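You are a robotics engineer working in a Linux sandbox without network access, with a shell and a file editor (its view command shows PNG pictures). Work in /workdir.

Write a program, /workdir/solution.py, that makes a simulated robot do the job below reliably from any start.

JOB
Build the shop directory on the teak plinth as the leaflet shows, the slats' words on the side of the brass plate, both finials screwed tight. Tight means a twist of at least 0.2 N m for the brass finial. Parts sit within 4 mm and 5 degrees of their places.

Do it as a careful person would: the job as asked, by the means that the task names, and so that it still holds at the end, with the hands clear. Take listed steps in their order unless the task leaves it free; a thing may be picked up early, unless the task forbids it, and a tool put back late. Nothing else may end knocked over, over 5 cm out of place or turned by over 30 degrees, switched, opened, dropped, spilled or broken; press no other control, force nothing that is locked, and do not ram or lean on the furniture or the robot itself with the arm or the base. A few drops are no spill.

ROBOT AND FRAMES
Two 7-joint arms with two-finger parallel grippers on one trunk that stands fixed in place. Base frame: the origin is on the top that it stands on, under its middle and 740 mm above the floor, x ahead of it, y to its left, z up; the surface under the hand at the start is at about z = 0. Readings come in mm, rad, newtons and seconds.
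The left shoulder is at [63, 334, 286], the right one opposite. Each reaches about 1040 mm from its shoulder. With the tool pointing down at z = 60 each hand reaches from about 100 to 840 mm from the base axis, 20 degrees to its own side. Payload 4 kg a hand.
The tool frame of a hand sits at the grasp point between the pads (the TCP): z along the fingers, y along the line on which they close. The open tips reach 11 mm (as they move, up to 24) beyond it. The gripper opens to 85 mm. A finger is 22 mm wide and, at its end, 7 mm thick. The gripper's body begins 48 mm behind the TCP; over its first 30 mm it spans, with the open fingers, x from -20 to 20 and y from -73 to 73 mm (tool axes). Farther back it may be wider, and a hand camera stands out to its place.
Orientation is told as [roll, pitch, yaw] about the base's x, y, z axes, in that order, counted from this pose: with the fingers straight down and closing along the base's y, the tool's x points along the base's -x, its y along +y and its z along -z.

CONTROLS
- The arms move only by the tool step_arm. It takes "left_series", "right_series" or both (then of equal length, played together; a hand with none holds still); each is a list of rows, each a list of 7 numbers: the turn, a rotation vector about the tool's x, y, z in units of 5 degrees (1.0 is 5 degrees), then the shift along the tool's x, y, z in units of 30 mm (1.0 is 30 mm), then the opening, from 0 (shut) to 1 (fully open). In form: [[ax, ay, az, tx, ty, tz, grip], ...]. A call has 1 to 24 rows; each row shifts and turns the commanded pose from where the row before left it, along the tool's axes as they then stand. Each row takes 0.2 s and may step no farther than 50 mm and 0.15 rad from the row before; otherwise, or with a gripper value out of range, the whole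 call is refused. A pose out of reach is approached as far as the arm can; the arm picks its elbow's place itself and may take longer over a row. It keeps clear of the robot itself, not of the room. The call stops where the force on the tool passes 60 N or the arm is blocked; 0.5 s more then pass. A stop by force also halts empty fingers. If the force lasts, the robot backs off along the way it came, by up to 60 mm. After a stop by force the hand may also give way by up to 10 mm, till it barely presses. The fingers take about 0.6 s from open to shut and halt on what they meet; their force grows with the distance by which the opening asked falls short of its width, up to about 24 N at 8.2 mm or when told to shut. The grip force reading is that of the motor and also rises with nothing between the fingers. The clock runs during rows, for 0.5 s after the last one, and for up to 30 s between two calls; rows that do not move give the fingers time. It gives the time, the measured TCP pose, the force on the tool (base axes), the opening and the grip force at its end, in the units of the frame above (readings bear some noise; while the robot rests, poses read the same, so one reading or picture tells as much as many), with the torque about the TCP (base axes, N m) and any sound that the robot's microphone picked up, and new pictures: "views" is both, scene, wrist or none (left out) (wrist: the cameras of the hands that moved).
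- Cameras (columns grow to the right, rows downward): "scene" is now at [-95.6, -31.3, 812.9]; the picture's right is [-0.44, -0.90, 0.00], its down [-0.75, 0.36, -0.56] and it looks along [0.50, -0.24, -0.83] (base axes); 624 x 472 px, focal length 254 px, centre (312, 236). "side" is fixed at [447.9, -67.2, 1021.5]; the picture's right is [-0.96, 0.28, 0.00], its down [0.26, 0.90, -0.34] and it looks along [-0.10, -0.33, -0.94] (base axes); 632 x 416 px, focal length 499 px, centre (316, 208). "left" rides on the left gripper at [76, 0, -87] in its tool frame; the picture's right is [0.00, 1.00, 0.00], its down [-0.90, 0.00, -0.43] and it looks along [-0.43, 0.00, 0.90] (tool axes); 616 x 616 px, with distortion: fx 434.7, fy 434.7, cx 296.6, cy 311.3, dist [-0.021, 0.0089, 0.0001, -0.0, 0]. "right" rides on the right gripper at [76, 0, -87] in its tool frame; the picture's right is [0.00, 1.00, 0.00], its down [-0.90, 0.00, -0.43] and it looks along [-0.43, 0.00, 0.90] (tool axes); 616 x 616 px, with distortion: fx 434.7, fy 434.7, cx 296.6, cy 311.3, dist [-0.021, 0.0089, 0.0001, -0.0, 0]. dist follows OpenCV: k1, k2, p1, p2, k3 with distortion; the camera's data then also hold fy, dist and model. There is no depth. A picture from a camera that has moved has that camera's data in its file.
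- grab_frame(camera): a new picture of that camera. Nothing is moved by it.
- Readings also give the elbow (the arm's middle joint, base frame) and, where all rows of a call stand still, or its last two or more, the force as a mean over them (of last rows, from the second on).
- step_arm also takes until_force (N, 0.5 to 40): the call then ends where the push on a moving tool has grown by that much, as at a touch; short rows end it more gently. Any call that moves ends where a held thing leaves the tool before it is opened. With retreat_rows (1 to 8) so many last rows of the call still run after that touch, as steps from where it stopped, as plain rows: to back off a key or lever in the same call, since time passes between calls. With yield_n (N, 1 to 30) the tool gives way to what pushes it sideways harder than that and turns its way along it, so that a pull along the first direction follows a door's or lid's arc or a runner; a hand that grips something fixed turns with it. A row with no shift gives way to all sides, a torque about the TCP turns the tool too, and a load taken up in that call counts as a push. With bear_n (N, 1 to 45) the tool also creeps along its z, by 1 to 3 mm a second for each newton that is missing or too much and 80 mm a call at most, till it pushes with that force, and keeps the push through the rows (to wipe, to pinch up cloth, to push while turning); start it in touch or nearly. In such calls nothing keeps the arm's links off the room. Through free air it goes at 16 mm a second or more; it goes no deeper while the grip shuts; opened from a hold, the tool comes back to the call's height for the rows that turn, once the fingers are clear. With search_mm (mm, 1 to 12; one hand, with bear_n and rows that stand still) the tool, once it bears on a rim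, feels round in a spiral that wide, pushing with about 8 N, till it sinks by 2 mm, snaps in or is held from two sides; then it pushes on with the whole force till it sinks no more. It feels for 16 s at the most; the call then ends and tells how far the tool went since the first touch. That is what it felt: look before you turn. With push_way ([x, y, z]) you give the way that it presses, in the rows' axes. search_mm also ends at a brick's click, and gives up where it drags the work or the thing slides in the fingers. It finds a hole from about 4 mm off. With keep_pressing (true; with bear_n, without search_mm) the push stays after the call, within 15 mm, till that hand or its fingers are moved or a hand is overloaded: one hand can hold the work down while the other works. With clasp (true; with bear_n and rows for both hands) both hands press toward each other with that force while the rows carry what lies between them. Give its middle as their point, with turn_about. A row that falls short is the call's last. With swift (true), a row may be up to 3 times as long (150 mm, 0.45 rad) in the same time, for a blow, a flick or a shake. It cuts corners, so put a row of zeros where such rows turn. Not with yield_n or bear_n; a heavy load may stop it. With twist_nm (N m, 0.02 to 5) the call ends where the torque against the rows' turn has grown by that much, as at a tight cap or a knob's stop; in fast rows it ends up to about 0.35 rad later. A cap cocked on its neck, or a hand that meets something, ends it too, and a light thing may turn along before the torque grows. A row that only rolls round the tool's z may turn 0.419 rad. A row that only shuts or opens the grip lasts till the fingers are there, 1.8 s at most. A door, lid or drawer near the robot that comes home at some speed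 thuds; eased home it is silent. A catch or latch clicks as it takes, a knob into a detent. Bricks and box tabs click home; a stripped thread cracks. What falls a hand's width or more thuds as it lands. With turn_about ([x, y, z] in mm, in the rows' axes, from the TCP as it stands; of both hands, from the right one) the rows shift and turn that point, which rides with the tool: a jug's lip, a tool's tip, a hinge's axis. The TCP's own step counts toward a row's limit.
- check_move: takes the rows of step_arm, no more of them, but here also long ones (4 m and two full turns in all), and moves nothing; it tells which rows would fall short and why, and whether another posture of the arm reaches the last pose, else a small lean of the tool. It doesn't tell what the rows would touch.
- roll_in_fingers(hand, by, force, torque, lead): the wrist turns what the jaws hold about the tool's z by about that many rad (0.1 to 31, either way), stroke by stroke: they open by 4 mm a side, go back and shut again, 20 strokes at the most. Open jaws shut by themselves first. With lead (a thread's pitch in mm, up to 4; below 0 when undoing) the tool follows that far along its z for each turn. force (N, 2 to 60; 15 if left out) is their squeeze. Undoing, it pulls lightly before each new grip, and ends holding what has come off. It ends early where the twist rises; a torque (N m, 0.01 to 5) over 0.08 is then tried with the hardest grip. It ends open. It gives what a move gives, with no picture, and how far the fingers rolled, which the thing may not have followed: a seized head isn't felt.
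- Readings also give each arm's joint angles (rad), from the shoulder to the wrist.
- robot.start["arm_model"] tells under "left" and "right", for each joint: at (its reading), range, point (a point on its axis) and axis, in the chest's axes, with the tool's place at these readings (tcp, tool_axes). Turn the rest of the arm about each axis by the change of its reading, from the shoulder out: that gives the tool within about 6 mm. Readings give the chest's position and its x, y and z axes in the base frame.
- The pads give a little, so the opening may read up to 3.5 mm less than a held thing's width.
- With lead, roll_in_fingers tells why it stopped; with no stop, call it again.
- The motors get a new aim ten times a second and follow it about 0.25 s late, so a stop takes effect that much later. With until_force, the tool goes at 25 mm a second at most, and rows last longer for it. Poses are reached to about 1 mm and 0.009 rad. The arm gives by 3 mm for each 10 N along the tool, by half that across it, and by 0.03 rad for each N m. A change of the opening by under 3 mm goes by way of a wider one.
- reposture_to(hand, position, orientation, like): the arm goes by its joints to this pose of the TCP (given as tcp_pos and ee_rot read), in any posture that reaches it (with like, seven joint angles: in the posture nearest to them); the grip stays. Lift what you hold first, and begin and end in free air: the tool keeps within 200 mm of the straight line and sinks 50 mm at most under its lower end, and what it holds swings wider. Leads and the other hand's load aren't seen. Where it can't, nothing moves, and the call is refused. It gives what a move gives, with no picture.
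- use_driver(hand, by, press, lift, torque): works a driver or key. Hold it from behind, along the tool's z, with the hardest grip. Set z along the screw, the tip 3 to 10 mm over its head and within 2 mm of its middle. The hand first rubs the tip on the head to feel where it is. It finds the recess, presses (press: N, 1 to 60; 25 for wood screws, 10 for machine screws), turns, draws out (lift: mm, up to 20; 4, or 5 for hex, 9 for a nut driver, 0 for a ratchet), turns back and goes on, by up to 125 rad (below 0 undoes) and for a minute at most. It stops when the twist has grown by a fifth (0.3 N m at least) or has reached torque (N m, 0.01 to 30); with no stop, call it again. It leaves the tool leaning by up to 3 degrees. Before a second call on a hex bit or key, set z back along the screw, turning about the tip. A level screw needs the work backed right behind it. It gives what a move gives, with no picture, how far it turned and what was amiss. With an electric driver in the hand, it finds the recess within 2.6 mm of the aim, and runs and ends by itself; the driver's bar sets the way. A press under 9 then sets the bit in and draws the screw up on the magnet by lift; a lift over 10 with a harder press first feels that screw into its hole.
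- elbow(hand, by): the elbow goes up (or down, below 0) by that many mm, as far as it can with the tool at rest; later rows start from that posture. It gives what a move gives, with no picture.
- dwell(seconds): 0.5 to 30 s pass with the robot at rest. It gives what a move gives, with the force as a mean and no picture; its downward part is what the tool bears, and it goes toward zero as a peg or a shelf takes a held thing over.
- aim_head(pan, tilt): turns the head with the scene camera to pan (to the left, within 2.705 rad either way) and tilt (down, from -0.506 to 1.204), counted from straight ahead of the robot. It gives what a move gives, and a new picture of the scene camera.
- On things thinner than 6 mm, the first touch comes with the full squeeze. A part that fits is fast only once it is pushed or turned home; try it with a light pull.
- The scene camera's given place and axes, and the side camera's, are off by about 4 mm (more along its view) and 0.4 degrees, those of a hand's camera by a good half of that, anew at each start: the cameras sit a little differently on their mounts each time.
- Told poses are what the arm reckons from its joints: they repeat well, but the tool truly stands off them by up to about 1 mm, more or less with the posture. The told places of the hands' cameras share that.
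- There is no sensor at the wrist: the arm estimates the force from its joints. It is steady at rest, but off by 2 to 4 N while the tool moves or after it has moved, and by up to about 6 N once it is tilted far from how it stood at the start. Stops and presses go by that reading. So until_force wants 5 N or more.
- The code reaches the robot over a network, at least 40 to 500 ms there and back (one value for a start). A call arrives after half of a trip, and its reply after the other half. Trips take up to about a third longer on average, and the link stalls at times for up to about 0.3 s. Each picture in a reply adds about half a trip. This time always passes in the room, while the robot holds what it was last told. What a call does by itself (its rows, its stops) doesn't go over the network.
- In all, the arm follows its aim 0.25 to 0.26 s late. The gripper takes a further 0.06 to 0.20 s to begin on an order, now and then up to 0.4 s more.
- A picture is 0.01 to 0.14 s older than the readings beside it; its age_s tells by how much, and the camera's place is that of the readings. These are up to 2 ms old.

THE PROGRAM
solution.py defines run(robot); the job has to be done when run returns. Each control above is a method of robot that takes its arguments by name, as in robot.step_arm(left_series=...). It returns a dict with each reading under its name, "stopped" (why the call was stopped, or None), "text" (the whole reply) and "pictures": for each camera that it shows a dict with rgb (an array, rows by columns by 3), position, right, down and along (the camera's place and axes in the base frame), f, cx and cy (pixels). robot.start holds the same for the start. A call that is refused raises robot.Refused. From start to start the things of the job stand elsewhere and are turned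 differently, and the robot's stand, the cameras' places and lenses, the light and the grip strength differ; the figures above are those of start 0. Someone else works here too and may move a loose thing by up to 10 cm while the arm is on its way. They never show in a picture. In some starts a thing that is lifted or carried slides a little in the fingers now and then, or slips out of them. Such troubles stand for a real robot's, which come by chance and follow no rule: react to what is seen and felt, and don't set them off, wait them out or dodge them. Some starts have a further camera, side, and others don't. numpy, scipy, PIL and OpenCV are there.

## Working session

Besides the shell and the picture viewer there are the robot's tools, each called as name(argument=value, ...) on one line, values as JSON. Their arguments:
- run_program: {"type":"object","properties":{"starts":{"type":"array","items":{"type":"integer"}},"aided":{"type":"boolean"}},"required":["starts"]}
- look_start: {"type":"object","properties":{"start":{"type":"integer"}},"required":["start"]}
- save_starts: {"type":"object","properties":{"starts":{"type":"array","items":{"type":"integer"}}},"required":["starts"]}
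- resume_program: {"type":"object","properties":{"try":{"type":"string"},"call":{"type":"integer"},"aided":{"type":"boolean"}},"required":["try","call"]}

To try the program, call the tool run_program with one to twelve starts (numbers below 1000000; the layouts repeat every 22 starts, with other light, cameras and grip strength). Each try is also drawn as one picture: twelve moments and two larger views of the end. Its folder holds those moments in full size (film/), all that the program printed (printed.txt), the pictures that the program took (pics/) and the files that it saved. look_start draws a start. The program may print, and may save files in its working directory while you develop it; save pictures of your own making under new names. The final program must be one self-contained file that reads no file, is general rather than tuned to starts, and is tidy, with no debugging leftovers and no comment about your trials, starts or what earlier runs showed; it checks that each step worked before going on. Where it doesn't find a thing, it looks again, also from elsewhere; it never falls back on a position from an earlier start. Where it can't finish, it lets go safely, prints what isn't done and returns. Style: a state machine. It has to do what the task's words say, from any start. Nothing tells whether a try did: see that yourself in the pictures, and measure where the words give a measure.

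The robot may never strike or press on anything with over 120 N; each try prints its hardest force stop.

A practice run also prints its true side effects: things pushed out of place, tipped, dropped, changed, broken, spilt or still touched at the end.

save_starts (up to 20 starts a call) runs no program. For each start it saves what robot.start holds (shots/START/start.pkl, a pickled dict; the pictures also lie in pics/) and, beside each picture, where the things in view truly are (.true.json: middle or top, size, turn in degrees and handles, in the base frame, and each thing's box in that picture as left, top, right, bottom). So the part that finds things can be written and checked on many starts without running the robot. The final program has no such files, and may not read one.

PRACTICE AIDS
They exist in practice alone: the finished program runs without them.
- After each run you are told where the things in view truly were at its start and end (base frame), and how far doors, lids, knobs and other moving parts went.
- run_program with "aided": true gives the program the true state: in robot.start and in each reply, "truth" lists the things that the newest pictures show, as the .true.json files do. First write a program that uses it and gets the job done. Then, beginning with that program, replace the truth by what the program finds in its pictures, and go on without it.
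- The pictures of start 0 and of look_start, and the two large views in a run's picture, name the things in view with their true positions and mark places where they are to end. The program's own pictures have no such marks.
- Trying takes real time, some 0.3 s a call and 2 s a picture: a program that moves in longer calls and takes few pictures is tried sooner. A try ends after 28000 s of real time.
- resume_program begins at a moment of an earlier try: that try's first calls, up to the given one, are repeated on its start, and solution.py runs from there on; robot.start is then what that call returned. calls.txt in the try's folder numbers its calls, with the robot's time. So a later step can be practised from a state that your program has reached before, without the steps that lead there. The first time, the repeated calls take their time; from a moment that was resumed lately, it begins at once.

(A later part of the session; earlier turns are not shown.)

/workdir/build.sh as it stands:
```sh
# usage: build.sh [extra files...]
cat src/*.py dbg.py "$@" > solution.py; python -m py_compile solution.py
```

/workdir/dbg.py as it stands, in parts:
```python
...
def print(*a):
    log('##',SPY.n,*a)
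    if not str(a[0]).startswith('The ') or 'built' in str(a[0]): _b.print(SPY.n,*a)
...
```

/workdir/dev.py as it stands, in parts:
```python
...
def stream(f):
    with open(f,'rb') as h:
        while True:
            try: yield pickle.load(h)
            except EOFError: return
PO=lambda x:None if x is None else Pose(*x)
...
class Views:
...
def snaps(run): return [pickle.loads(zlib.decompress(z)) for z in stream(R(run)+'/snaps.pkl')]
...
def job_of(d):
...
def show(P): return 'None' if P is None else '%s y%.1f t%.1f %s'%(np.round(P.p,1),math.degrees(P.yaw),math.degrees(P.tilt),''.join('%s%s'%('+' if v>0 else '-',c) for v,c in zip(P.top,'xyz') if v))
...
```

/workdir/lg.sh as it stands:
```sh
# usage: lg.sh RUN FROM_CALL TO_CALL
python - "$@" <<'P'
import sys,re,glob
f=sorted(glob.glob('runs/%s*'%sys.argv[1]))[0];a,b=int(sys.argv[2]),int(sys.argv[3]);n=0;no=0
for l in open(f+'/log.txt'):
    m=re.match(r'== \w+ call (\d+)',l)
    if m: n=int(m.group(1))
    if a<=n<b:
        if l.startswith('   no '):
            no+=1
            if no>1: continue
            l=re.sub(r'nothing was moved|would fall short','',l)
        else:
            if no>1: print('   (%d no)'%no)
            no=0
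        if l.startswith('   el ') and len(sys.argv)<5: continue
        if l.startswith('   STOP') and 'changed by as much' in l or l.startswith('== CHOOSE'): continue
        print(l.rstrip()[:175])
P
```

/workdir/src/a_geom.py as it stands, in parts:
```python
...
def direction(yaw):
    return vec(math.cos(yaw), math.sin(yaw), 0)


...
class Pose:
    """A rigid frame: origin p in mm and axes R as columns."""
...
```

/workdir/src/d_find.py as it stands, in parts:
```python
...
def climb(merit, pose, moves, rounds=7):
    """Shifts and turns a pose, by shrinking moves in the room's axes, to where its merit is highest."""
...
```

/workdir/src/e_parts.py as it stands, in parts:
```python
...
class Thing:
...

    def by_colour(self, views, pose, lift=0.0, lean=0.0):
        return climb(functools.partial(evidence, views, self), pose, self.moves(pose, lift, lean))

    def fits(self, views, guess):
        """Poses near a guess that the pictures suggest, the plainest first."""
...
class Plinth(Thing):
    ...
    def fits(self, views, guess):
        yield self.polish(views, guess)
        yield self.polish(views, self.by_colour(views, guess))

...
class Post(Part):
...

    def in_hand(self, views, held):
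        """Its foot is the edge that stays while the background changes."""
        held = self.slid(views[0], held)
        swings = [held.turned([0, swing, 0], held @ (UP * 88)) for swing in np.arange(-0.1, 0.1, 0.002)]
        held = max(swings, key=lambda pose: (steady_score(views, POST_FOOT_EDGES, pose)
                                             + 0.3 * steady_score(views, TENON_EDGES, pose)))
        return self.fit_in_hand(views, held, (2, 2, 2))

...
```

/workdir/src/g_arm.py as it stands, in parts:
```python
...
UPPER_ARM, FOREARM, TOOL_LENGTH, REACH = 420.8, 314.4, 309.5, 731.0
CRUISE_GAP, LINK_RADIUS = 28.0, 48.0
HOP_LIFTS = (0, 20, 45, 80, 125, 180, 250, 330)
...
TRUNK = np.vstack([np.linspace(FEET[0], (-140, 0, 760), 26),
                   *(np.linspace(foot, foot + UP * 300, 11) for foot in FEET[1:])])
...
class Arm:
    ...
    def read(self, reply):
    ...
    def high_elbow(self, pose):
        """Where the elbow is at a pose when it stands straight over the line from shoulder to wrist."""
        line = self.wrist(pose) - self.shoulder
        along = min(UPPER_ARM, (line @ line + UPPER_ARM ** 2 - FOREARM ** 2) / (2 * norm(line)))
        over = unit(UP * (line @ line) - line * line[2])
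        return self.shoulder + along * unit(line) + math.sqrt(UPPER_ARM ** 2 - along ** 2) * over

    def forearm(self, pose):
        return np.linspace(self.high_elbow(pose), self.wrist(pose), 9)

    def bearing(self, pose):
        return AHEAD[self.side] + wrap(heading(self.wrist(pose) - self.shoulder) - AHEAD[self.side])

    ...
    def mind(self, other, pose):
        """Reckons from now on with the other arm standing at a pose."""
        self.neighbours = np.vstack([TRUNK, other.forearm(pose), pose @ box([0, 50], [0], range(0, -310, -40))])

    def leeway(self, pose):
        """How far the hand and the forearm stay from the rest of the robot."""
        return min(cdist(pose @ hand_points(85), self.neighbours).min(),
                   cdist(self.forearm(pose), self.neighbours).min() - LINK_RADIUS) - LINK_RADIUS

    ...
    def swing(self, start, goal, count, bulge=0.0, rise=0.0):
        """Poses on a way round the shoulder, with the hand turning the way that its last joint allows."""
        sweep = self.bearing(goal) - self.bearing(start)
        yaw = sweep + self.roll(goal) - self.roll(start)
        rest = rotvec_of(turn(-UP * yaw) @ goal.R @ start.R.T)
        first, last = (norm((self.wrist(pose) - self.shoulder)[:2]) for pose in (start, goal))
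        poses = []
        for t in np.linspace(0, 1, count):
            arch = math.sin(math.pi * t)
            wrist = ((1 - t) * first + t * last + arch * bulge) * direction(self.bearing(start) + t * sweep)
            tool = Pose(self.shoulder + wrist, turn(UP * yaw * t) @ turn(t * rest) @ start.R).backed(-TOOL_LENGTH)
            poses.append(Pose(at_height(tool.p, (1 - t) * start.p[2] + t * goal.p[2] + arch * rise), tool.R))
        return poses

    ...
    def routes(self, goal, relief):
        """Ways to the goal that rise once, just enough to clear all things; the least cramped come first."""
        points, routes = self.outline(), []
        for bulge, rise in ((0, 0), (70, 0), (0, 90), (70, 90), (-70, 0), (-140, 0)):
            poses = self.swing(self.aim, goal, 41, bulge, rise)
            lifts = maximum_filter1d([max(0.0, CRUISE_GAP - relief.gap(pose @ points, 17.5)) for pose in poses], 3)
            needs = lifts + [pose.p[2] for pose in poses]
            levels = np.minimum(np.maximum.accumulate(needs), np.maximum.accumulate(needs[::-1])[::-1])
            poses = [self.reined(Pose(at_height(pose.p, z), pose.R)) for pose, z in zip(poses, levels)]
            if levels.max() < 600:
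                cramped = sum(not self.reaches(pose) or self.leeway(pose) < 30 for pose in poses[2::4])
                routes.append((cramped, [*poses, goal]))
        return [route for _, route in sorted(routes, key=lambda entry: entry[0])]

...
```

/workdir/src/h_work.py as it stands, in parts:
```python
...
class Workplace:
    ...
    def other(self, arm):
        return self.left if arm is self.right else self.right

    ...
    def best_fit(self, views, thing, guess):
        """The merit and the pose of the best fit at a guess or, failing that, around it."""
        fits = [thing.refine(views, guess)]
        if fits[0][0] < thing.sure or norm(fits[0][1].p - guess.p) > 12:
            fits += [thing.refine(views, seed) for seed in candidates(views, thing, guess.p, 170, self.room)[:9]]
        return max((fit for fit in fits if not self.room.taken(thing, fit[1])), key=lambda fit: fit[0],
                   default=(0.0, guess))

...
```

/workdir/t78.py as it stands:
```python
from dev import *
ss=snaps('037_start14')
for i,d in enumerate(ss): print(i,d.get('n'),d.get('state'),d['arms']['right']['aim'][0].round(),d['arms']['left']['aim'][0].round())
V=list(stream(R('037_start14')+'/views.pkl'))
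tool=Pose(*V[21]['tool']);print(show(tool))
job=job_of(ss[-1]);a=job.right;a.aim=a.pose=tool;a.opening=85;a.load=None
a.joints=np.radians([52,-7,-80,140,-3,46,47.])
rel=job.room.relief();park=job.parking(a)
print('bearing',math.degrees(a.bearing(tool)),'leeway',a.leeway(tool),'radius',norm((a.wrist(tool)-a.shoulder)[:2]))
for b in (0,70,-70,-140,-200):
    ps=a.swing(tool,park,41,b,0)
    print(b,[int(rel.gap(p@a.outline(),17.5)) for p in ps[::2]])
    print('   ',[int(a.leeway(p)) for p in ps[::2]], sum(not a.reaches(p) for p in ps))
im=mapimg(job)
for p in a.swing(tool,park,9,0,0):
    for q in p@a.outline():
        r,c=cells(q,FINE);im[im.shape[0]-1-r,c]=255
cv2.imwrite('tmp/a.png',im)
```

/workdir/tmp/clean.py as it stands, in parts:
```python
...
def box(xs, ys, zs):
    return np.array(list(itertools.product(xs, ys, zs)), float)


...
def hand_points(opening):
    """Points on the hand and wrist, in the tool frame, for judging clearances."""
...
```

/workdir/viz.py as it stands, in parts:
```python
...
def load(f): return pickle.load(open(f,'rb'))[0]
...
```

View /workdir/tmp/a.png

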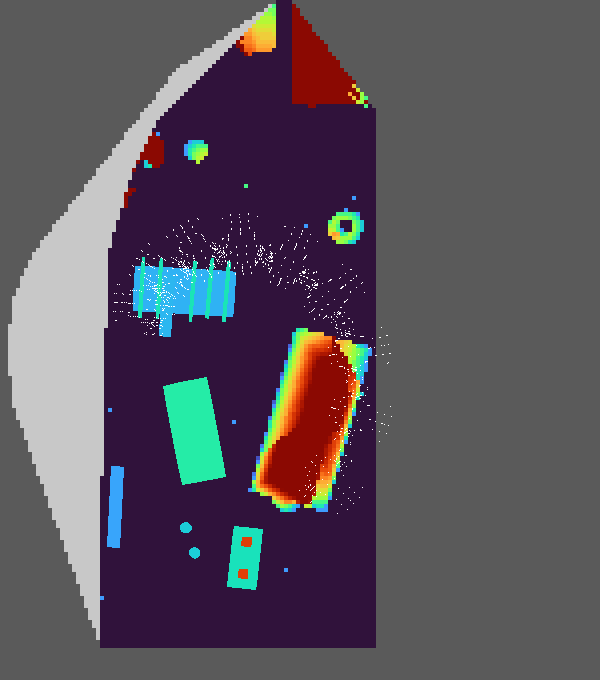

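```bash
cd /workdir && cp -r src old/src_037 && python - <<'E'
def sub(f,a,b):
    s=open(f).read();assert s.count(a)==1,(f,a,s.count(a));open(f,'w').write(s.replace(a,b))
g='src/g_arm.py'
sub(g,"(-70, 0), (-140, 0)):","(-70, 0), (-220, 0)):")
sub(g,"""            wrist = ((1 - t) * first + t * last + arch * bulge) * direction(self.bearing(start) + t * sweep)
""","""            radius = max((1 - t) * first + t * last + arch * bulge, min(first, last, TUCKED))
            wrist = radius * direction(self.bearing(start) + t * sweep)
""")
sub(g,"CRUISE_GAP, LINK_RADIUS = 28.0, 48.0","CRUISE_GAP, LINK_RADIUS, TUCKED = 28.0, 48.0, 200.0")
sub(g,"""        self.neighbours = np.vstack([TRUNK, other.forearm(pose), pose @ box([0, 50], [0], range(0, -310, -40))])
""","""        self.neighbours = np.vstack([TRUNK, np.linspace(other.shoulder, other.high_elbow(pose), 11),
                                     other.forearm(pose), pose @ box([0, 50], [0], range(0, -310, -40))])
""")
sub(g,'''        """How far the hand and the forearm stay from the rest of the robot."""
        return min(cdist(pose @ hand_points(85), self.neighbours).min(),
''','''        """How far the hand, its load and the forearm stay from the rest of the robot."""
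        points = np.vstack([hand_points(85), self.held @ self.load.bulk]) if self.load else hand_points(85)
        return min(cdist(pose @ points, self.neighbours).min(),
''')
E
sed -n 1,122p src/d_find.py | sed -n 78,122p; grep -h "^  fit .* slat" runs/02[89]_*/log.txt | python -c "
import sys,re,collections
c=collections.defaultdict(list)
for l in sys.stdin:
    m=re.match(r'  fit (\w+) slat \[\s*(\S+)\s+(\S+)\s+(\S+)\s*\].* m([\d.]+)',l)
    if m: c[m.group(1),float(m.group(4))<35].append(float(m.group(5)))
import numpy as np
for k,v in sorted(c.items()): print(k,len(v),np.percentile(v,[0,10,25,50]).round(2))
"
```

```text
    return total


def likeness(views, thing, pose):
    """The share of the thing that shows its colour, less the share of its surroundings that does."""
    coloured, area = np.zeros(2), np.full(2, 30.0)
    for view in views:
        masks, window = cover(view, thing, pose, 4)
        coloured += (masks * view.maps[thing.colour][window]).sum((1, 2))
        area += masks.sum((1, 2))
    return float(coloured / area @ [1, -1])


def climb(merit, pose, moves, rounds=7):
    """Shifts and turns a pose, by shrinking moves in the room's axes, to where its merit is highest."""
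    best, chance = merit(pose), np.random.default_rng(0)
    for scale in np.geomspace(1, 0.06, rounds):
        mixed = np.linalg.qr(chance.normal(size=(len(moves),) * 2))[0] @ moves
        for move in np.vstack([moves, mixed]) * scale:
            for sign in (1, -1):
                start = best
                for _ in range(6):
                    trial = pose.turned(sign * move[3:], pose.p).shifted(sign * move[:3])
                    score = merit(trial)
                    if score <= best:
                        break
                    pose, best = trial, score
                if best > start:
                    break
    return pose


def candidates(views, thing, centre, radius, room, rests=None):
    """The poses in which the thing might be resting, the likeliest first."""
    relief, found = room.relief(without=[thing]), []
    for attitude, floor in rests or thing.rests:
        length, width, lift = thing.patch(attitude)
        z = floor + thing.half_height(attitude) + lift
        allowed = functools.partial(room.could_rest, relief, floor=floor)
        for place, yaw in find_patches(views, thing.colour, length, width, z, centre, radius, allowed):
            pose = thing.resting(place, yaw, attitude, floor)
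            pose = climb(functools.partial(evidence, views, thing), pose, thing.moves(pose), 3)
            if not room.taken(thing, pose):
                found.append((likeness(views, thing, pose), pose))
    return [pose for score, pose in sorted(found, key=lambda entry: -entry[0]) if score > 0.12]
('black', False) 24 [0.8  0.83 0.84 0.86]
('black', True) 30 [0.83 0.86 0.87 0.88]
('blue', False) 24 [0.86 0.9  0.92 0.92]
('blue', True) 39 [0.92 0.94 0.96 0.97]
('green', False) 24 [0.8  0.83 0.86 0.88]
('green', True) 30 [0.87 0.92 0.93 0.94]
('red', False) 24 [0.79 0.81 0.84 0.87]
('red', True) 52 [0.76 0.85 0.88 0.89]
('white', False) 24 [0.79 0.79 0.85 0.88]
('white', True) 39 [0.91 0.98 0.98 0.99]
('yellow', False) 24 [0.87 0.88 0.9  0.91]
('yellow', True) 49 [0.8  0.9  0.96 0.97]
```

```bash
cd /workdir && python - <<'E'
def sub(f,a,b):
    s=open(f).read();assert s.count(a)==1,(f,a,s.count(a));open(f,'w').write(s.replace(a,b))
sub('src/e_parts.py','''    def by_colour(self, views, pose, lift=0.0, lean=0.0):
        return climb(''','''    def doubtful(self, merit, pose):
        """Whether a fit is so poor that other poses nearby should be tried too."""
        return merit < self.sure

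    def by_colour(self, views, pose, lift=0.0, lean=0.0):
        return climb(''')
sub('src/e_parts.py','''    def in_hand(self, views, held):
        """Where it does not show near its place''','''    def doubtful(self, merit, pose):
        """One that lies on a face can pass for one on edge."""
        return merit < (0.8 if pose.p[2] < 35 else self.sure)

    def in_hand(self, views, held):
        """Where it does not show near its place''')
sub('src/h_work.py',"if fits[0][0] < thing.sure or norm","if thing.doubtful(*fits[0]) or norm")
E
cat > t80.py <<'E'
from dev import *
ss=snaps('037_start19');V=Views('037_start19')
print([(i,d.get('n')) for i,d in enumerate(V.d)][-40:])
d=[d for d in ss if d['n']==319][0]
job=job_of(d);s=job.by['blue slat']
idx=[i for i,v in enumerate(V.d) if 319<v['n']<=336];print(idx)
t=time.time();m,p=job.best_fit(V[idx],s,s.pose);print(m,show(p),time.time()-t)
# leeway of recorded poses, old against new neighbours
for r in sorted(glob.glob('runs/02[89]_*')):
    ss=snaps(r[5:]);job=job_of(ss[1]);out=[]
    for a in job.arms:
        aims=[PO(d['arms'][a.side]['aim']) for d in ss]+[Pose(*d['tool']) for d in stream(r+'/views.pkl') if d['side']==a.side]
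        new=np.array([a.leeway(p) for p in aims]);n=a.neighbours
        a.neighbours=np.vstack([TRUNK,n[len(TRUNK)+11:]]);old=np.array([a.leeway(p) for p in aims])
        k=(new<old-1)&(new<70)
        out.append((a.side,round(old.min()),round(new.min()),[(round(o),round(x)) for o,x in zip(old[k],new[k])][:4]))
    print(r[5:],out)
E
python t80.py; python t78.py | tail -12; python - <<'E'
exec(open('/workdir/t78.py').read().split("for b in")[0].replace("print(","(lambda *a:0)("))
rs=a.routes(park,rel);print(len(rs),[[int(a.leeway(p)) for p in r[::3]] for r in rs])
E
```

```text
[(24, 125), (25, 132), (26, 135), (27, 138), (28, 142), (29, 152), (30, 168), (31, 189), (32, 189), (33, 189), (34, 189), (35, 189), (36, 195), (37, 201), (38, 209), (39, 212), (40, 216), (41, 224), (42, 243), (43, 285), (44, 288), (45, 305), (46, 329), (47, 336), (48, 355), (49, 373), (50, 381), (51, 390), (52, 398), (53, 417), (54, 434), (55, 454), (56, 454), (57, 454), (58, 454), (59, 454), (60, 460), (61, 466), (62, 474), (63, 482)]
[46, 47]
0.926885236457929 [188.4  -2.7   3. ] y134.8 t0.0 -y 2.415489435195923
028_start220 [('left', 36, 36, []), ('right', 25, 25, [])]
028_start221 [('left', -12, -12, []), ('right', 20, 20, [])]
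028_start222 [('left', 46, 46, []), ('right', 16, 16, [])]
028_start224 [('left', 24, 24, []), ('right', 42, 42, [])]
028_start225 [('left', 42, 33, [(47, 33), (47, 34)]), ('right', 57, 57, [])]
028_start226 [('left', 39, 39, []), ('right', 46, 46, [])]
028_start229 [('left', 47, 47, []), ('right', 40, 40, [])]
028_start231 [('left', 33, 33, []), ('right', 3, 3, [])]
028_start234 [('left', -44, -44, []), ('right', 0, 0, [])]
028_start235 [('left', 38, 38, []), ('right', 50, 50, [])]
028_start238 [('left', 42, 42, []), ('right', 43, 43, [])]
028_start239 [('left', -27, -27, []), ('right', 38, 38, [])]
029_start443 [('left', 24, 24, []), ('right', 55, 55, [])]
029_start444 [('left', 54, 54, []), ('right', 41, 41, [])]
029_start447 [('left', 39, 33, [(47, 33), (46, 33)]), ('right', 44, 44, [])]
029_start448 [('left', 44, 44, []), ('right', 43, 43, [])]
029_start449 [('left', 63, 63, []), ('right', 45, 45, [])]
029_start450 [('left', 55, 55, []), ('right', 64, 64, [])]
029_start452 [('left', 40, 40, []), ('right', 17, 17, [])]
029_start453 [('left', 55, 55, []), ('right', 56, 56, [])]
029_start456 [('left', 64, 64, []), ('right', 18, 18, [])]
029_start457 [('left', 42, 42, []), ('right', 69, 69, [])]
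029_start460 [('left', 40, 40, []), ('right', 51, 51, [])]
029_start461 [('left', 37, 37, []), ('right', 12, 12, [])]
[ -54.9 -213.7  160.3] y176.0 t6.1 -z
bearing 139.62753295574848 leeway 65.40243075964825 radius 193.41132648403925
0 [114, 125, 136, 147, 159, 170, 181, 192, 203, 247, 258, 269, 281, -1618, -1607, -1595, -1584, -1572, -1561, -1549, 79]
    [65, 62, 38, -2, -12, -1, 36, 85, 121, 139, 165, 215, 231, 247, 264, 281, 298, 311, 311, 311, 312] 0
70 [114, 125, 136, 147, 159, 203, 214, 225, 236, 247, 228, 203, -1630, -1684, -1696, -1685, -1674, -1663, -1604, -1549, 79]
    [65, 54, 21, -27, -43, -19, 34, 77, 85, 92, 143, 215, 284, 307, 310, 310, 311, 311, 311, 311, 312] 0
-70 [114, 125, 136, 147, 158, 169, 180, 192, 203, 214, 258, 269, 198, 49, 13, -1595, -1584, -1572, -1561, -1549, 79]
    [65, 68, 51, 27, 26, 38, 57, 91, 103, 116, 131, 148, 168, 188, 211, 235, 260, 286, 311, 311, 312] 0
-140 [114, 125, 136, 147, 158, 169, 180, 192, 203, 214, 226, 269, 231, 123, 39, 24, 35, -1572, -1561, -1549, 79]
    [65, 67, 53, 31, 32, 47, 65, 73, 76, 81, 86, 92, 107, 132, 159, 190, 222, 257, 293, 311, 312] 0
-200 [114, 125, 136, 147, 158, 169, 180, 192, 203, 214, 226, 269, 232, 195, 170, 71, 35, 46, 57, 68, 79]
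    [65, 67, 53, 31, 32, 47, 65, 73, 76, 81, 86, 92, 99, 107, 118, 153, 191, 232, 276, 311, 312] 0
1 [[65, 65, 31, 38, 65, 74, 81, 89, 99, 111, 141, 202, 270, 311]]
```

```bash
cd /workdir; sh lg.sh 037_start11 38 106 | cut -c1-200 | grep -v '^   view\|^   hop\|plate'; sh lg.sh 037_start4 38 308 | cut -c1-200 | grep -v '^   view\|^   hop\|plate\|out of reach, approached as far as the arm can: row 1$'; awk 'length>120' src/*.py | head
```

```text
== LOCATE call 59 t=104 cpu=7 blue slat
  fit blue slat [ 176.2 -186.    21. ] y-52.2 t0.0 +z m0.97 from [ 179.1 -183.4   15. ] y-51.9 t17.0 +z
   read blue slat False [ 176.2 -186.    21. ] y-52.2 t0.0 +z
== PLAN call 67 t=130 cpu=8 blue slat
== REGRASP call 69 t=137 cpu=8 blue slat
  pick left blue slat grasp [72.   0.  13.9] lean0
   push 77 [ 220.8 -242.8   34.9] short -0.0 F [-0.7  0.1  1.5]
  picked 79 6.0
  put left [185.  55.  13.] y-67.5 t0.0 +z lean0
   push 83 [212.4 -11.6  26.6] short 0.9 F [-2.5  0.4  2.8]
== LOCATE call 85 t=163 cpu=8 blue slat
   TEXT 94 right hand out of reach, approached as far as the arm can: row 1
  fit blue slat [184.5  53.   13. ] y-67.5 t0.0 +z m0.87 from [185.  55.  13.] y-67.5 t0.0 +z
   read blue slat True [184.5  53.   13. ] y-67.5 t0.0 +z
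== PLAN call 103 t=193 cpu=8 blue slat
## 105 RESULT blue slat FIT [184.5  53.   13. ] y-67.5 t0.0 +z
END call 105 t 194.9 cpu 8.456084498
== LOCATE call 72 t=129 cpu=7 white slat
  fit white slat [ 213.5 -121.9   14.4] y-80.6 t11.0 -y m0.96 from [ 206.8 -122.5   15. ] y-80.6 t17.1 +z
  fit white slat [ 213.5 -121.6   14.9] y-80.6 t11.3 -y m0.97 from [ 213.5 -121.9   14.4] y-80.6 t11.0 -y
   read white slat False [ 213.5 -121.6   14.9] y99.4 t11.3 +y
== PLAN call 95 t=170 cpu=8 white slat
== REGRASP call 96 t=172 cpu=8 white slat
  NUDGE?
   push 105 [ 221.1 -167.1   35. ] short 0.1 F [-1.   0.4  1.7]
  nudged True [207.  -82.3  14.9] y99.4 t11.3 +y
== LOCATE call 106 t=197 cpu=9 white slat
  fit white slat [206.4 -81.6  15.6] y99.1 t12.0 +y m0.97 from [207.  -82.3  14.9] y99.4 t11.3 +y
   read white slat False [206.4 -81.6  15.6] y99.1 t12.0 +y
== PLAN call 119 t=220 cpu=9 white slat
== REGRASP call 120 t=221 cpu=9 white slat
  pick right white slat grasp [50.3 15.   0. ] lean23
   push 142 [201.1 -31.1  29.3] short -0.3 F [0.  1.3 2.2]
  picked 144 26.2
  put left [ 395. -215.   13.] y135.0 t0.0 +z lean0
   push 161 [ 427.4 -247.2   36.9] short 1.0 F [0.2 0.2 2.4]
== LOCATE call 163 t=308 cpu=11 white slat
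  fit white slat [ 395.4 -214.3   13. ] y134.9 t0.0 +z m0.98 from [ 395. -215.   13.] y135.0 t0.0 +z
   read white slat False [ 395.4 -214.3   13. ] y134.9 t0.0 +z
== PLAN call 172 t=320 cpu=11 white slat
== REGRASP call 174 t=322 cpu=11 white slat
  pick right white slat grasp [ 0.   0.  13.9] lean0
   push 183 [ 395.7 -214.5   26.4] short -0.5 F [-0.6  0.9  1.4]
  picked 185 5.9
  put right [365.  25.  13.] y-135.0 t0.0 +z lean0
   push 193 [365.1  25.   26.5] short 1.0 F [0.3 1.8 4.2]
== LOCATE call 195 t=354 cpu=12 white slat
  fit white slat [365.4  25.8  13. ] y-135.0 t0.0 +z m0.98 from [365.  25.  13.] y-135.0 t0.0 +z
   read white slat True [365.4  25.8  13. ] y45.0 t0.0 -z
== PLAN call 204 t=371 cpu=12 white slat
== REGRASP call 205 t=372 cpu=12 white slat
  pick right white slat grasp [  0.    0.  -19.9] lean0
   push 225 [364.5  25.1  32.8] short -0.1 F [ 0.5 -0.1  1.4]
  picked 227 5.9
  put right [365.   25.   13.1] y-67.5 t24.1 -z lean24
   push 231 [357.4  22.4  31.4] short 1.2 F [ 1.2 -0.8  2.8]
== LOCATE call 233 t=423 cpu=15 white slat
  fit white slat [370.6  32.9  17. ] y-67.8 t17.4 +y m0.94 from [365.  25.  13.] y-67.5 t0.0 -z
  fit white slat [370.8  27.6   3. ] y112.5 t0.0 -y m0.98 from [370.6  32.9  17. ] y-67.8 t17.4 +y
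   read white slat True [370.8  27.6   3. ] y-67.5 t0.0 -y
== PLAN call 246 t=451 cpu=18 white slat
== REGRASP call 247 t=455 cpu=18 white slat
  pick right white slat grasp [-42.  -21.3  -0. ] lean0
   push 267 [355.   65.9  24.3] short 0.0 F [0.3 0.9 1. ]
  picked 269 25.9
  put left [335.  55.  13.] y-90.0 t0.0 +z lean0
   push 291 [335.2   9.   36.8] short 1.3 F [-0.6  1.   4. ]
== LOCATE call 293 t=537 cpu=20 white slat
  fit white slat [334.7  55.9  13. ] y-90.0 t0.0 +z m0.97 from [335.  55.  13.] y-90.0 t0.0 +z
   read white slat True [334.7  55.9  13. ] y-90.0 t0.0 +z
== PLAN call 305 t=560 cpu=21 white slat
## 307 RESULT white slat FIT [334.7  55.9  13. ] y-90.0 t0.0 +z
END call 307 t 561.4 cpu 20.622622832
```

```bash
cd /workdir && sh build.sh ex_chan.py && echo built
```

```text
built
```

run_program(starts=[14,19,36,41,23,13])

```text
start 14: the program ran to its end; ended at 497 s after 244 calls; force stops 0; side effects: none; picture: runs/038_start14/film.png
truly, at the start (base frame, mm): teak plinth middle [36.0, -528.0, 20.0], turned -79.0 degrees; top rail middle [-160.0, -716.0, 7.0], turned -93.0 degrees; grooved post middle [167.0, -806.0, 112.0], turned -96.0 degrees; grooved post middle [158.0, -885.0, 112.0], turned -96.0 degrees; name slat middle [-9.0, -175.0, 21.0], turned -94.0 degrees; name slat middle [-93.0, -169.0, 21.0], turned -94.0 degrees; name slat middle [116.0, -183.0, 21.0], turned -94.0 degrees; name slat middle [32.0, -178.0, 21.0], turned -94.0 degrees; name slat middle [-51.0, -172.0, 21.0], turned -94.0 degrees; name slat middle [74.0, -180.0, 21.0], turned -94.0 degrees; brass finial middle [15.0, -769.0, 12.0], turned -127.0 degrees; brass finial middle [37.0, -833.0, 12.0], turned -111.0 degrees; directory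 leaflet middle [326.0, -498.0, 133.0], turned -106.0 degrees; reflective tape roll middle [410.0, -20.0, 13.0], turned -90.0 degrees
truly, at the end (base frame, mm): teak plinth middle [36.0, -528.0, 20.0], turned -79.0 degrees; top rail middle [-160.0, -716.0, 7.0], turned -93.0 degrees; grooved post middle [167.0, -806.0, 112.0], turned -96.0 degrees; grooved post middle [158.0, -885.0, 112.0], turned -96.0 degrees; name slat middle [245.0, -154.0, 13.0], turned -23.0 degrees; name slat middle [-93.0, -169.0, 21.0], turned -94.0 degrees; name slat middle [116.0, -183.0, 21.0], turned -94.0 degrees; name slat middle [33.0, -178.0, 21.0], turned -94.0 degrees; name slat middle [-51.0, -172.0, 21.0], turned -94.0 degrees; name slat middle [75.0, -181.0, 21.0], turned -94.0 degrees; brass finial middle [15.0, -769.0, 12.0], turned -127.0 degrees; brass finial middle [37.0, -833.0, 12.0], turned -111.0 degrees; slat holder middle [12.0, -176.0, 9.0], turned -94.0 degrees; reflective tape roll middle [410.0, -20.0, 13.0], turned -90.0 degrees; directory leaflet middle [326.0, -498.0, 133.0], turned -106.0 degrees; touch-up tin middle [45.0, 170.0, 8.0], turned -90.0 degrees
39 CASE blue slat red slat
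145 Trouble the fingers did not get hold of the blue slat
244 RESULT blue slat FIT [ 244.9 -154.5   13. ] y-22.7 t0.0 +z

start 19: the program ran to its end; ended at 190 s after 96 calls; force stops 0; side effects: none; picture: runs/038_start19/film.png
truly, at the start (base frame, mm): teak plinth middle [165.0, -546.0, 20.0], turned -78.0 degrees; top rail middle [-10.0, -757.0, 7.0], turned -86.0 degrees; grooved post middle [223.0, -850.0, 112.0], turned -118.0 degrees; grooved post middle [185.0, -921.0, 112.0], turned -118.0 degrees; name slat middle [26.0, -151.0, 21.0], turned -102.0 degrees; name slat middle [-56.0, -134.0, 21.0], turned -102.0 degrees; name slat middle [149.0, -177.0, 21.0], turned -102.0 degrees; name slat middle [67.0, -160.0, 21.0], turned -102.0 degrees; name slat middle [-15.0, -143.0, 21.0], turned -102.0 degrees; name slat middle [108.0, -168.0, 21.0], turned -102.0 degrees; brass finial middle [131.0, -739.0, 12.0], turned -81.0 degrees; brass finial middle [69.0, -876.0, 12.0], turned -85.0 degrees; directory leaflet middle [432.0, -449.0, 133.0], turned -96.0 degrees; reflective tape roll middle [510.0, -20.0, 13.0], turned -90.0 degrees
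truly, at the end (base frame, mm): teak plinth middle [165.0, -546.0, 20.0], turned -78.0 degrees; top rail middle [-10.0, -757.0, 7.0], turned -86.0 degrees; grooved post middle [223.0, -850.0, 112.0], turned -118.0 degrees; grooved post middle [185.0, -921.0, 112.0], turned -118.0 degrees; name slat middle [305.0, -125.0, 13.0], turned -22.0 degrees; name slat middle [-57.0, -134.0, 21.0], turned -102.0 degrees; name slat middle [149.0, -177.0, 21.0], turned -102.0 degrees; name slat middle [67.0, -160.0, 21.0], turned -102.0 degrees; name slat middle [-15.0, -142.0, 21.0], turned -102.0 degrees; name slat middle [108.0, -168.0, 21.0], turned -102.0 degrees; brass finial middle [131.0, -739.0, 12.0], turned -81.0 degrees; brass finial middle [69.0, -876.0, 12.0], turned -85.0 degrees; slat holder middle [46.0, -155.0, 9.0], turned -102.0 degrees; reflective tape roll middle [510.0, -20.0, 13.0], turned -90.0 degrees; directory leaflet middle [432.0, -449.0, 133.0], turned -96.0 degrees; touch-up tin middle [145.0, 170.0, 8.0], turned -90.0 degrees
37 CASE blue slat white slat
96 RESULT blue slat FIT [ 304.6 -125.    13. ] y-22.6 t0.0 +z

start 36: the program ran to its end; ended at 689 s after 361 calls; force stops 0; side effects: none; picture: runs/038_start36/film.png
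truly, at the start (base frame, mm): teak plinth middle [36.0, -528.0, 20.0], turned -79.0 degrees; top rail middle [-160.0, -716.0, 7.0], turned -93.0 degrees; grooved post middle [167.0, -806.0, 112.0], turned -96.0 degrees; grooved post middle [158.0, -885.0, 112.0], turned -96.0 degrees; name slat middle [-9.0, -175.0, 21.0], turned -94.0 degrees; name slat middle [-93.0, -169.0, 21.0], turned -94.0 degrees; name slat middle [116.0, -183.0, 21.0], turned -94.0 degrees; name slat middle [32.0, -178.0, 21.0], turned -94.0 degrees; name slat middle [-51.0, -172.0, 21.0], turned -94.0 degrees; name slat middle [74.0, -180.0, 21.0], turned -94.0 degrees; brass finial middle [15.0, -769.0, 12.0], turned -127.0 degrees; brass finial middle [37.0, -833.0, 12.0], turned -111.0 degrees; directory leaflet middle [326.0, -498.0, 133.0], turned -106.0 degrees; reflective tape roll middle [410.0, -20.0, 13.0], turned -90.0 degrees
truly, at the end (base frame, mm): teak plinth middle [36.0, -528.0, 20.0], turned -79.0 degrees; top rail middle [-160.0, -716.0, 7.0], turned -93.0 degrees; grooved post middle [167.0, -806.0, 112.0], turned -96.0 degrees; grooved post middle [158.0, -885.0, 112.0], turned -96.0 degrees; name slat middle [-28.0, -218.0, 21.0], turned -90.0 degrees; name slat middle [-86.0, -191.0, 21.0], turned -87.0 degrees; name slat middle [124.0, -178.0, 21.0], turned -86.0 degrees; name slat middle [40.0, -185.0, 21.0], turned -86.0 degrees; name slat middle [-35.0, -210.0, 30.0], turned -89.0 degrees; name slat middle [82.0, -182.0, 21.0], turned -87.0 degrees; brass finial middle [15.0, -769.0, 12.0], turned -127.0 degrees; brass finial middle [37.0, -833.0, 12.0], turned -111.0 degrees; slat holder middle [19.0, -186.0, 9.0], turned -86.0 degrees; directory leaflet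 middle [326.0, -498.0, 133.0], turned -106.0 degrees; fixings packet middle [-65.0, 170.0, 8.0], turned -82.0 degrees; touch-up tin middle [45.0, 170.0, 8.0], turned -90.0 degrees
37 CASE blue slat red slat
144 Trouble the fingers met something on their way to the blue slat
197 Trouble the fingers did not get hold of the blue slat
273 Trouble no hand can get at the blue slat
305 Trouble no hand can get at the blue slat
361 Trouble no hand can get at the blue slat
361 RESULT blue slat LEAVE [ -28.  -217.4   21.6] y-89.8 t0.0 +z

start 41: the program ran to its end; ended at 672 s after 338 calls; force stops 0; side effects: none; picture: runs/038_start41/film.png
truly, at the start (base frame, mm): teak plinth middle [165.0, -546.0, 20.0], turned -78.0 degrees; top rail middle [-10.0, -757.0, 7.0], turned -86.0 degrees; grooved post middle [223.0, -850.0, 112.0], turned -118.0 degrees; grooved post middle [185.0, -921.0, 112.0], turned -118.0 degrees; name slat middle [26.0, -151.0, 21.0], turned -102.0 degrees; name slat middle [-56.0, -134.0, 21.0], turned -102.0 degrees; name slat middle [149.0, -177.0, 21.0], turned -102.0 degrees; name slat middle [67.0, -160.0, 21.0], turned -102.0 degrees; name slat middle [-15.0, -143.0, 21.0], turned -102.0 degrees; name slat middle [108.0, -168.0, 21.0], turned -102.0 degrees; brass finial middle [131.0, -739.0, 12.0], turned -81.0 degrees; brass finial middle [69.0, -876.0, 12.0], turned -85.0 degrees; directory leaflet middle [432.0, -449.0, 133.0], turned -96.0 degrees; reflective tape roll middle [510.0, -20.0, 13.0], turned -90.0 degrees
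truly, at the end (base frame, mm): teak plinth middle [165.0, -546.0, 20.0], turned -78.0 degrees; top rail middle [-10.0, -757.0, 7.0], turned -86.0 degrees; grooved post middle [223.0, -850.0, 112.0], turned -118.0 degrees; grooved post middle [185.0, -921.0, 112.0], turned -118.0 degrees; name slat middle [184.0, -5.0, 13.0], turned -68.0 degrees; name slat middle [-53.0, -135.0, 21.0], turned -102.0 degrees; name slat middle [152.0, -177.0, 21.0], turned -102.0 degrees; name slat middle [305.0, -126.0, 13.0], turned -68.0 degrees; name slat middle [-12.0, -143.0, 21.0], turned -102.0 degrees; name slat middle [111.0, -169.0, 21.0], turned -102.0 degrees; brass finial middle [131.0, -739.0, 12.0], turned -81.0 degrees; brass finial middle [69.0, -876.0, 12.0], turned -85.0 degrees; slat holder middle [50.0, -156.0, 9.0], turned -102.0 degrees; reflective tape roll middle [510.0, -20.0, 13.0], turned -90.0 degrees; directory leaflet middle [432.0, -449.0, 133.0], turned -96.0 degrees
truly, parts that move: mailer right inner wall turns from 90 (shut) to 0 (open) degrees: 0 at the start, 0 to 0 on the way, 0 at the end; mailer right back ear turns from 90 (shut) to 0 (open) degrees: 0 at the start, 0 to 0 on the way, 0 at the end
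39 CASE blue slat white slat
325 RESULT blue slat FIT [184.5  -4.9  13. ] y-67.7 t0.0 +z
338 RESULT white slat FIT [ 305.1 -126.    13. ] y-67.7 t0.0 +z

start 23: the program ran to its end; ended at 365 s after 221 calls; force stops 0; side effects: none; picture: runs/038_start23/film.png
truly, at the start (base frame, mm): teak plinth middle [134.0, -537.0, 20.0], turned -80.0 degrees; top rail middle [3.0, -676.0, 7.0], turned -86.0 degrees; grooved post middle [232.0, -792.0, 112.0], turned -63.0 degrees; grooved post middle [268.0, -864.0, 112.0], turned -63.0 degrees; name slat middle [36.0, -180.0, 21.0], turned -104.0 degrees; name slat middle [-46.0, -160.0, 21.0], turned -104.0 degrees; name slat middle [158.0, -210.0, 21.0], turned -104.0 degrees; name slat middle [77.0, -190.0, 21.0], turned -104.0 degrees; name slat middle [-5.0, -170.0, 21.0], turned -104.0 degrees; name slat middle [117.0, -200.0, 21.0], turned -104.0 degrees; brass finial middle [115.0, -727.0, 12.0], turned -124.0 degrees; brass finial middle [93.0, -818.0, 12.0], turned -101.0 degrees; directory leaflet middle [378.0, -506.0, 133.0], turned -84.0 degrees; reflective tape roll middle [510.0, -20.0, 13.0], turned -90.0 degrees; post holder middle [250.0, -828.0, 16.0], turned -63.0 degrees
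truly, at the end (base frame, mm): teak plinth middle [134.0, -537.0, 20.0], turned -80.0 degrees; top rail middle [3.0, -676.0, 7.0], turned -86.0 degrees; grooved post middle [232.0, -792.0, 112.0], turned -63.0 degrees; grooved post middle [268.0, -864.0, 112.0], turned -63.0 degrees; name slat middle [366.0, -155.0, 13.0], turned 23.0 degrees; name slat middle [-46.0, -160.0, 21.0], turned -104.0 degrees; name slat middle [158.0, -210.0, 21.0], turned -104.0 degrees; name slat middle [76.0, -190.0, 21.0], turned -104.0 degrees; name slat middle [-5.0, -170.0, 21.0], turned -104.0 degrees; name slat middle [117.0, -200.0, 21.0], turned -104.0 degrees; brass finial middle [115.0, -727.0, 12.0], turned -124.0 degrees; brass finial middle [93.0, -818.0, 12.0], turned -101.0 degrees; reflective tape roll middle [510.0, -20.0, 13.0], turned -90.0 degrees; slat holder middle [56.0, -185.0, 9.0], turned -104.0 degrees; directory leaflet middle [382.0, -514.0, 133.0], turned -85.0 degrees; touch-up tin middle [145.0, 170.0, 8.0], turned -90.0 degrees
38 CASE blue slat white slat
76 Trouble the fingers met something on their way to the blue slat
221 RESULT blue slat FIT [ 365.2 -154.1   13. ] y22.8 t0.0 +z

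start 13: the program ran to its end; ended at 171 s after 107 calls; force stops 0; side effects: none; picture: runs/038_start13/film.png
truly, at the start (base frame, mm): teak plinth middle [359.0, -393.0, 20.0], turned -38.0 degrees; top rail middle [476.0, -646.0, 7.0], turned -34.0 degrees; grooved post middle [643.0, -514.0, 112.0], turned -30.0 degrees; grooved post middle [712.0, -554.0, 112.0], turned -30.0 degrees; name slat middle [171.0, -95.0, 21.0], turned -12.0 degrees; name slat middle [153.0, -177.0, 21.0], turned -12.0 degrees; name slat middle [197.0, 28.0, 21.0], turned -12.0 degrees; name slat middle [180.0, -54.0, 21.0], turned -12.0 degrees; name slat middle [162.0, -136.0, 21.0], turned -12.0 degrees; name slat middle [189.0, -13.0, 21.0], turned -12.0 degrees; brass finial middle [545.0, -555.0, 12.0], turned -18.0 degrees; brass finial middle [620.0, -623.0, 12.0], turned -33.0 degrees; directory leaflet middle [607.0, -194.0, 133.0], turned -41.0 degrees
truly, at the end (base frame, mm): teak plinth middle [359.0, -393.0, 20.0], turned -38.0 degrees; top rail middle [476.0, -646.0, 7.0], turned -34.0 degrees; grooved post middle [643.0, -514.0, 112.0], turned -30.0 degrees; grooved post middle [712.0, -554.0, 112.0], turned -30.0 degrees; name slat middle [365.0, 85.0, 13.0], turned 90.0 degrees; name slat middle [153.0, -177.0, 21.0], turned -12.0 degrees; name slat middle [197.0, 28.0, 21.0], turned -12.0 degrees; name slat middle [180.0, -54.0, 21.0], turned -12.0 degrees; name slat middle [162.0, -136.0, 21.0], turned -12.0 degrees; name slat middle [189.0, -13.0, 21.0], turned -12.0 degrees; brass finial middle [545.0, -555.0, 12.0], turned -18.0 degrees; brass finial middle [620.0, -623.0, 12.0], turned -33.0 degrees; slat holder middle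 [175.0, -75.0, 9.0], turned -12.0 degrees; reflective tape roll middle [269.0, 241.0, 13.0], turned -45.0 degrees; directory leaflet middle [607.0, -194.0, 133.0], turned -41.0 degrees
39 CASE blue slat white slat
107 RESULT blue slat FIT [364.7  86.   13. ] y90.1 t0.0 +z
```

```bash
cd /workdir; for s in 36 23 14; do echo "#### $s"; sh lg.sh 038_start$s 38 280 | cut -c1-200 | grep -v '^   view\|^   hop\|plate\|out of reach, approached as far as the arm can: row 1$\|^  stock\|fit plinth'; done
```

```text
#### 36
== LOCATE call 73 t=134 cpu=8 blue slat
   REFUSED 76 reposture_to it found no way there; nothing moved
  fit blue slat [ -30.  -173.2   13.6] y-93.9 t4.1 +y m0.92 from [ -23.  -173.7   15. ] y-93.6 t17.1 +z
  fit blue slat [ -27.4 -172.7   13.6] y-94.0 t0.0 +y m0.88 from [ -30.  -173.2   13.6] y-93.9 t4.1 +y
   read blue slat True [ -27.4 -172.7   13.6] y-94.0 t0.0 -y
== PLAN call 98 t=183 cpu=10 blue slat
== REGRASP call 99 t=185 cpu=10 blue slat
  NUDGE?
   push 112 [ -22.8 -136.2   36.6] short 0.1 F [-1.6  0.6  0.6]
  nudged True [ -30.2 -212.5   13.6] y-94.0 t0.0 -y
== LOCATE call 113 t=217 cpu=11 blue slat
  fit blue slat [ -24.9 -217.4   13.6] y-89.2 t0.0 -y m0.88 from [ -30.2 -212.5   13.6] y-94.0 t0.0 -y
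   read blue slat True [ -24.9 -217.4   13.6] y-89.2 t0.0 -y
== PLAN call 133 t=255 cpu=12 blue slat
== REGRASP call 135 t=264 cpu=12 blue slat
  pick left blue slat grasp [ 51.4 -12.6   0. ] lean20
   push 144 [ -28.2 -267.6   54.1] short 27.0 F [ 0.  -0.7  0.2]
## 144 Trouble the fingers met something on their way to the blue slat
== RECOVER call 144 t=276 cpu=13 blue slat
== FIND_PLINTH call 147 t=280 cpu=13 blue slat
== LOCATE call 165 t=309 cpu=14 blue slat
  fit blue slat [ -26.7 -216.6   13.6] y-89.4 t0.0 -y m0.91 from [ -26.2 -217.2   13.6] y-90.7 t0.0 -y
   read blue slat True [ -26.7 -216.6   13.6] y-89.4 t0.0 -y
== PLAN call 178 t=341 cpu=15 blue slat
== REGRASP call 179 t=343 cpu=15 blue slat
  pick left blue slat grasp [ 48. -22.   0.] lean20
   push 195 [ -28.3 -263.6   36.3] short 0.9 F [-1.5 -0.4  1.3]
## 197 Trouble the fingers did not get hold of the blue slat
== RECOVER call 197 t=373 cpu=17 blue slat
== TAKE_STOCK call 200 t=377 cpu=17 blue slat
  SURVEY
== FIND_PLINTH call 232 t=417 cpu=21 blue slat
== LOCATE call 243 t=437 cpu=22 blue slat
  fit blue slat [ -29.2 -217.7   21.6] y89.0 t8.6 +z m0.84 from [ -28.5 -216.5   13.6] y-89.4 t0.0 -y
  fit blue slat [ -28.1 -217.7   21.6] y90.2 t0.0 +z m0.94 from [ -29.2 -217.7   21.6] y89.0 t8.6 +z
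   read blue slat False [ -28.1 -217.7   21.6] y-89.8 t0.0 +z
== PLAN call 265 t=497 cpu=26 blue slat
== REGRASP call 268 t=504 cpu=26 blue slat
  NUDGE?
  nudged False [ -28.1 -217.7   21.6] y-89.8 t0.0 +z
  CLEAR?
  fit red slat [ -35.5 -211.1   21. ] y-89.2 t0.0 +z m0.87 from [ -37.3 -213.2   21. ] y-89.6 t0.0 +z
  cleared False
## 273 Trouble no hand can get at the blue slat
== RECOVER call 273 t=521 cpu=28 blue slat
== FIND_PLINTH call 275 t=523 cpu=28 blue slat
#### 23
== LOCATE call 60 t=112 cpu=7 blue slat
  fit blue slat [  52.2 -184.6   21. ] y-102.9 t0.0 +z m0.97 from [  48.8 -183.5   15. ] y-103.8 t17.2 +z
   read blue slat False [  52.2 -184.6   21. ] y-102.9 t0.0 +z
== PLAN call 66 t=129 cpu=8 blue slat
== REGRASP call 69 t=137 cpu=8 blue slat
  pick left blue slat grasp [-72.   -0.   13.9] lean0
   push 76 [  69.5 -115.    51.3] short 16.4 F [-0.2  1.1  1.9]
## 76 Trouble the fingers met something on their way to the blue slat
== RECOVER call 76 t=146 cpu=8 blue slat
== FIND_PLINTH call 79 t=150 cpu=8 blue slat
== LOCATE call 92 t=174 cpu=9 blue slat
  fit blue slat [  52.9 -185.    21. ] y-102.9 t0.0 +z m0.97 from [  53.  -184.9   21. ] y-103.1 t0.0 +z
   read blue slat False [  52.9 -185.    21. ] y-102.9 t0.0 +z
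== PLAN call 99 t=188 cpu=10 blue slat
== REGRASP call 102 t=196 cpu=10 blue slat
  pick left blue slat grasp [-28.2  -0.   22.4] lean20
   push 110 [  58.9 -156.8   43.3] short -0.0 F [-1.1  0.7  0.1]
  picked 112 6.0
  put left [ 305. -185.   13.] y-22.5 t0.0 +z lean20
   push 116 [ 278.7 -174.5   35.6] short 1.2 F [ 2.1 -0.8  2.3]
== LOCATE call 118 t=227 cpu=10 blue slat
  fit blue slat [ 304.4 -185.7   13. ] y-22.3 t0.0 +z m0.96 from [ 305. -185.   13.] y-22.5 t0.0 +z
   read blue slat False [ 304.4 -185.7   13. ] y-22.3 t0.0 +z
== PLAN call 129 t=246 cpu=11 blue slat
== REGRASP call 131 t=248 cpu=11 blue slat
  pick right blue slat grasp [ 0.   0.  13.9] lean0
   push 144 [ 303.6 -184.5   26.6] short -0.3 F [ 1.8 -0.8  0.3]
  picked 146 6.0
  put right [ 365. -185.   13.] y22.5 t0.0 +z lean0
   push 149 [ 365.1 -184.8   27.6] short 1.1 F [1.  0.  2.2]
== LOCATE call 151 t=277 cpu=12 blue slat
  fit blue slat [ 365.3 -184.4   13. ] y22.3 t0.0 +z m0.96 from [ 365. -185.   13.] y22.5 t0.0 +z
   read blue slat False [ 365.3 -184.4   13. ] y22.3 t0.0 +z
== PLAN call 162 t=291 cpu=12 blue slat
== REGRASP call 164 t=293 cpu=12 blue slat
  pick right blue slat grasp [ 0.   0.  13.9] lean0
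   push 173 [ 364.8 -184.5   27.5] short 0.6 F [ 1.2 -0.1 -0.4]
  picked 175 6.0
  put right [ 305. -185.   13.] y22.5 t0.0 +z lean0
   push 178 [ 305.4 -184.7   27.5] short 1.0 F [-0.7  0.5  2.6]
== LOCATE call 180 t=315 cpu=13 blue slat
  fit blue slat [ 305.6 -184.2   13. ] y22.4 t0.0 +z m0.95 from [ 305. -185.   13.] y22.5 t0.0 +z
   read blue slat False [ 305.6 -184.2   13. ] y22.4 t0.0 +z
== PLAN call 191 t=328 cpu=14 blue slat
== REGRASP call 193 t=330 cpu=14 blue slat
  pick right blue slat grasp [ 0.   0.  13.9] lean0
   push 202 [ 305.4 -184.2   27.4] short 0.5 F [ 0.7 -0.4 -0.2]
  picked 204 6.0
  put right [ 365. -155.   13.] y22.5 t0.0 +z lean0
   push 207 [ 365.3 -154.5   27.2] short 0.9 F [1.1 0.7 2.8]
== LOCATE call 209 t=350 cpu=14 blue slat
  fit blue slat [ 365.2 -154.1   13. ] y22.8 t0.0 +z m0.96 from [ 365. -155.   13.] y22.5 t0.0 +z
   read blue slat True [ 365.2 -154.1   13. ] y22.8 t0.0 +z
== PLAN call 219 t=364 cpu=15 blue slat
## 221 RESULT blue slat FIT [ 365.2 -154.1   13. ] y22.8 t0.0 +z
END call 221 t 365.2 cpu 15.08299578
#### 14
== LOCATE call 64 t=134 cpu=7 blue slat
   REFUSED 67 reposture_to it found no way there; nothing moved
  fit blue slat [ -29.4 -172.    14.2] y-93.7 t3.8 -y m0.91 from [ -23.3 -172.1   15. ] y-93.5 t17.2 +z
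  fit blue slat [ -27.8 -171.6   14.2] y-93.8 t0.0 -y m0.88 from [ -29.4 -172.    14.2] y-93.7 t3.8 -y
   read blue slat True [ -27.8 -171.6   14.2] y-93.8 t0.0 -y
== PLAN call 89 t=187 cpu=10 blue slat
== REGRASP call 90 t=190 cpu=10 blue slat
  NUDGE?
   push 102 [ -22.6 -135.4   36.8] short -0.2 F [ 1.5  1.5 -0.1]
  nudged True [ -30.4 -211.7   14.2] y-93.8 t0.0 -y
== LOCATE call 103 t=222 cpu=10 blue slat
  fit blue slat [ -30.5 -215.6   14.2] y-93.6 t0.0 -y m0.90 from [ -30.4 -211.7   14.2] y-93.8 t0.0 -y
   read blue slat True [ -30.5 -215.6   14.2] y-93.6 t0.0 -y
== PLAN call 123 t=265 cpu=12 blue slat
== REGRASP call 125 t=274 cpu=12 blue slat
  pick left blue slat grasp [ 51.4 -12.6   0. ] lean20
   push 134 [ -35.3 -265.2   27.1] short 0.4 F [ 2.9  1.4 -2.8]
  picked 136 25.6
## 145 Trouble the fingers did not get hold of the blue slat
== RECOVER call 145 t=316 cpu=13 blue slat
  put left [ 245.  -155.    12.8] y-67.5 t0.0 -y lean20
   push 154 [ 264.7 -202.1   26.3] short 1.2 F [2.2 0.9 2.6]
== FIND_PLINTH call 156 t=337 cpu=13 blue slat
== LOCATE call 170 t=363 cpu=14 blue slat
  fit blue slat [ 245.6 -157.3    3. ] y-66.5 t0.0 -y m0.94 from [ 245. -155.    3.] y-67.5 t0.0 -y
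   read blue slat True [ 245.6 -157.3    3. ] y-66.5 t0.0 -y
== PLAN call 185 t=389 cpu=15 blue slat
== REGRASP call 186 t=391 cpu=15 blue slat
  pick right blue slat grasp [-42.  -21.3  -0. ] lean0
   push 205 [ 229.2 -119.5   24.1] short -0.2 F [ 0.8 -0.4  1.8]
  picked 207 26.0
  put left [ 245. -155.   13.] y-22.5 t0.0 +z lean0
   push 229 [ 287.9 -173.    35.8] short 0.9 F [ 2.3 -0.3  3.5]
== LOCATE call 231 t=471 cpu=18 blue slat
  fit blue slat [ 244.9 -154.5   13. ] y-22.7 t0.0 +z m0.97 from [ 245. -155.   13.] y-22.5 t0.0 +z
   read blue slat True [ 244.9 -154.5   13. ] y-22.7 t0.0 +z
== PLAN call 242 t=495 cpu=19 blue slat
## 244 RESULT blue slat FIT [ 244.9 -154.5   13. ] y-22.7 t0.0 +z
END call 244 t 496.7 cpu 18.605971709
```

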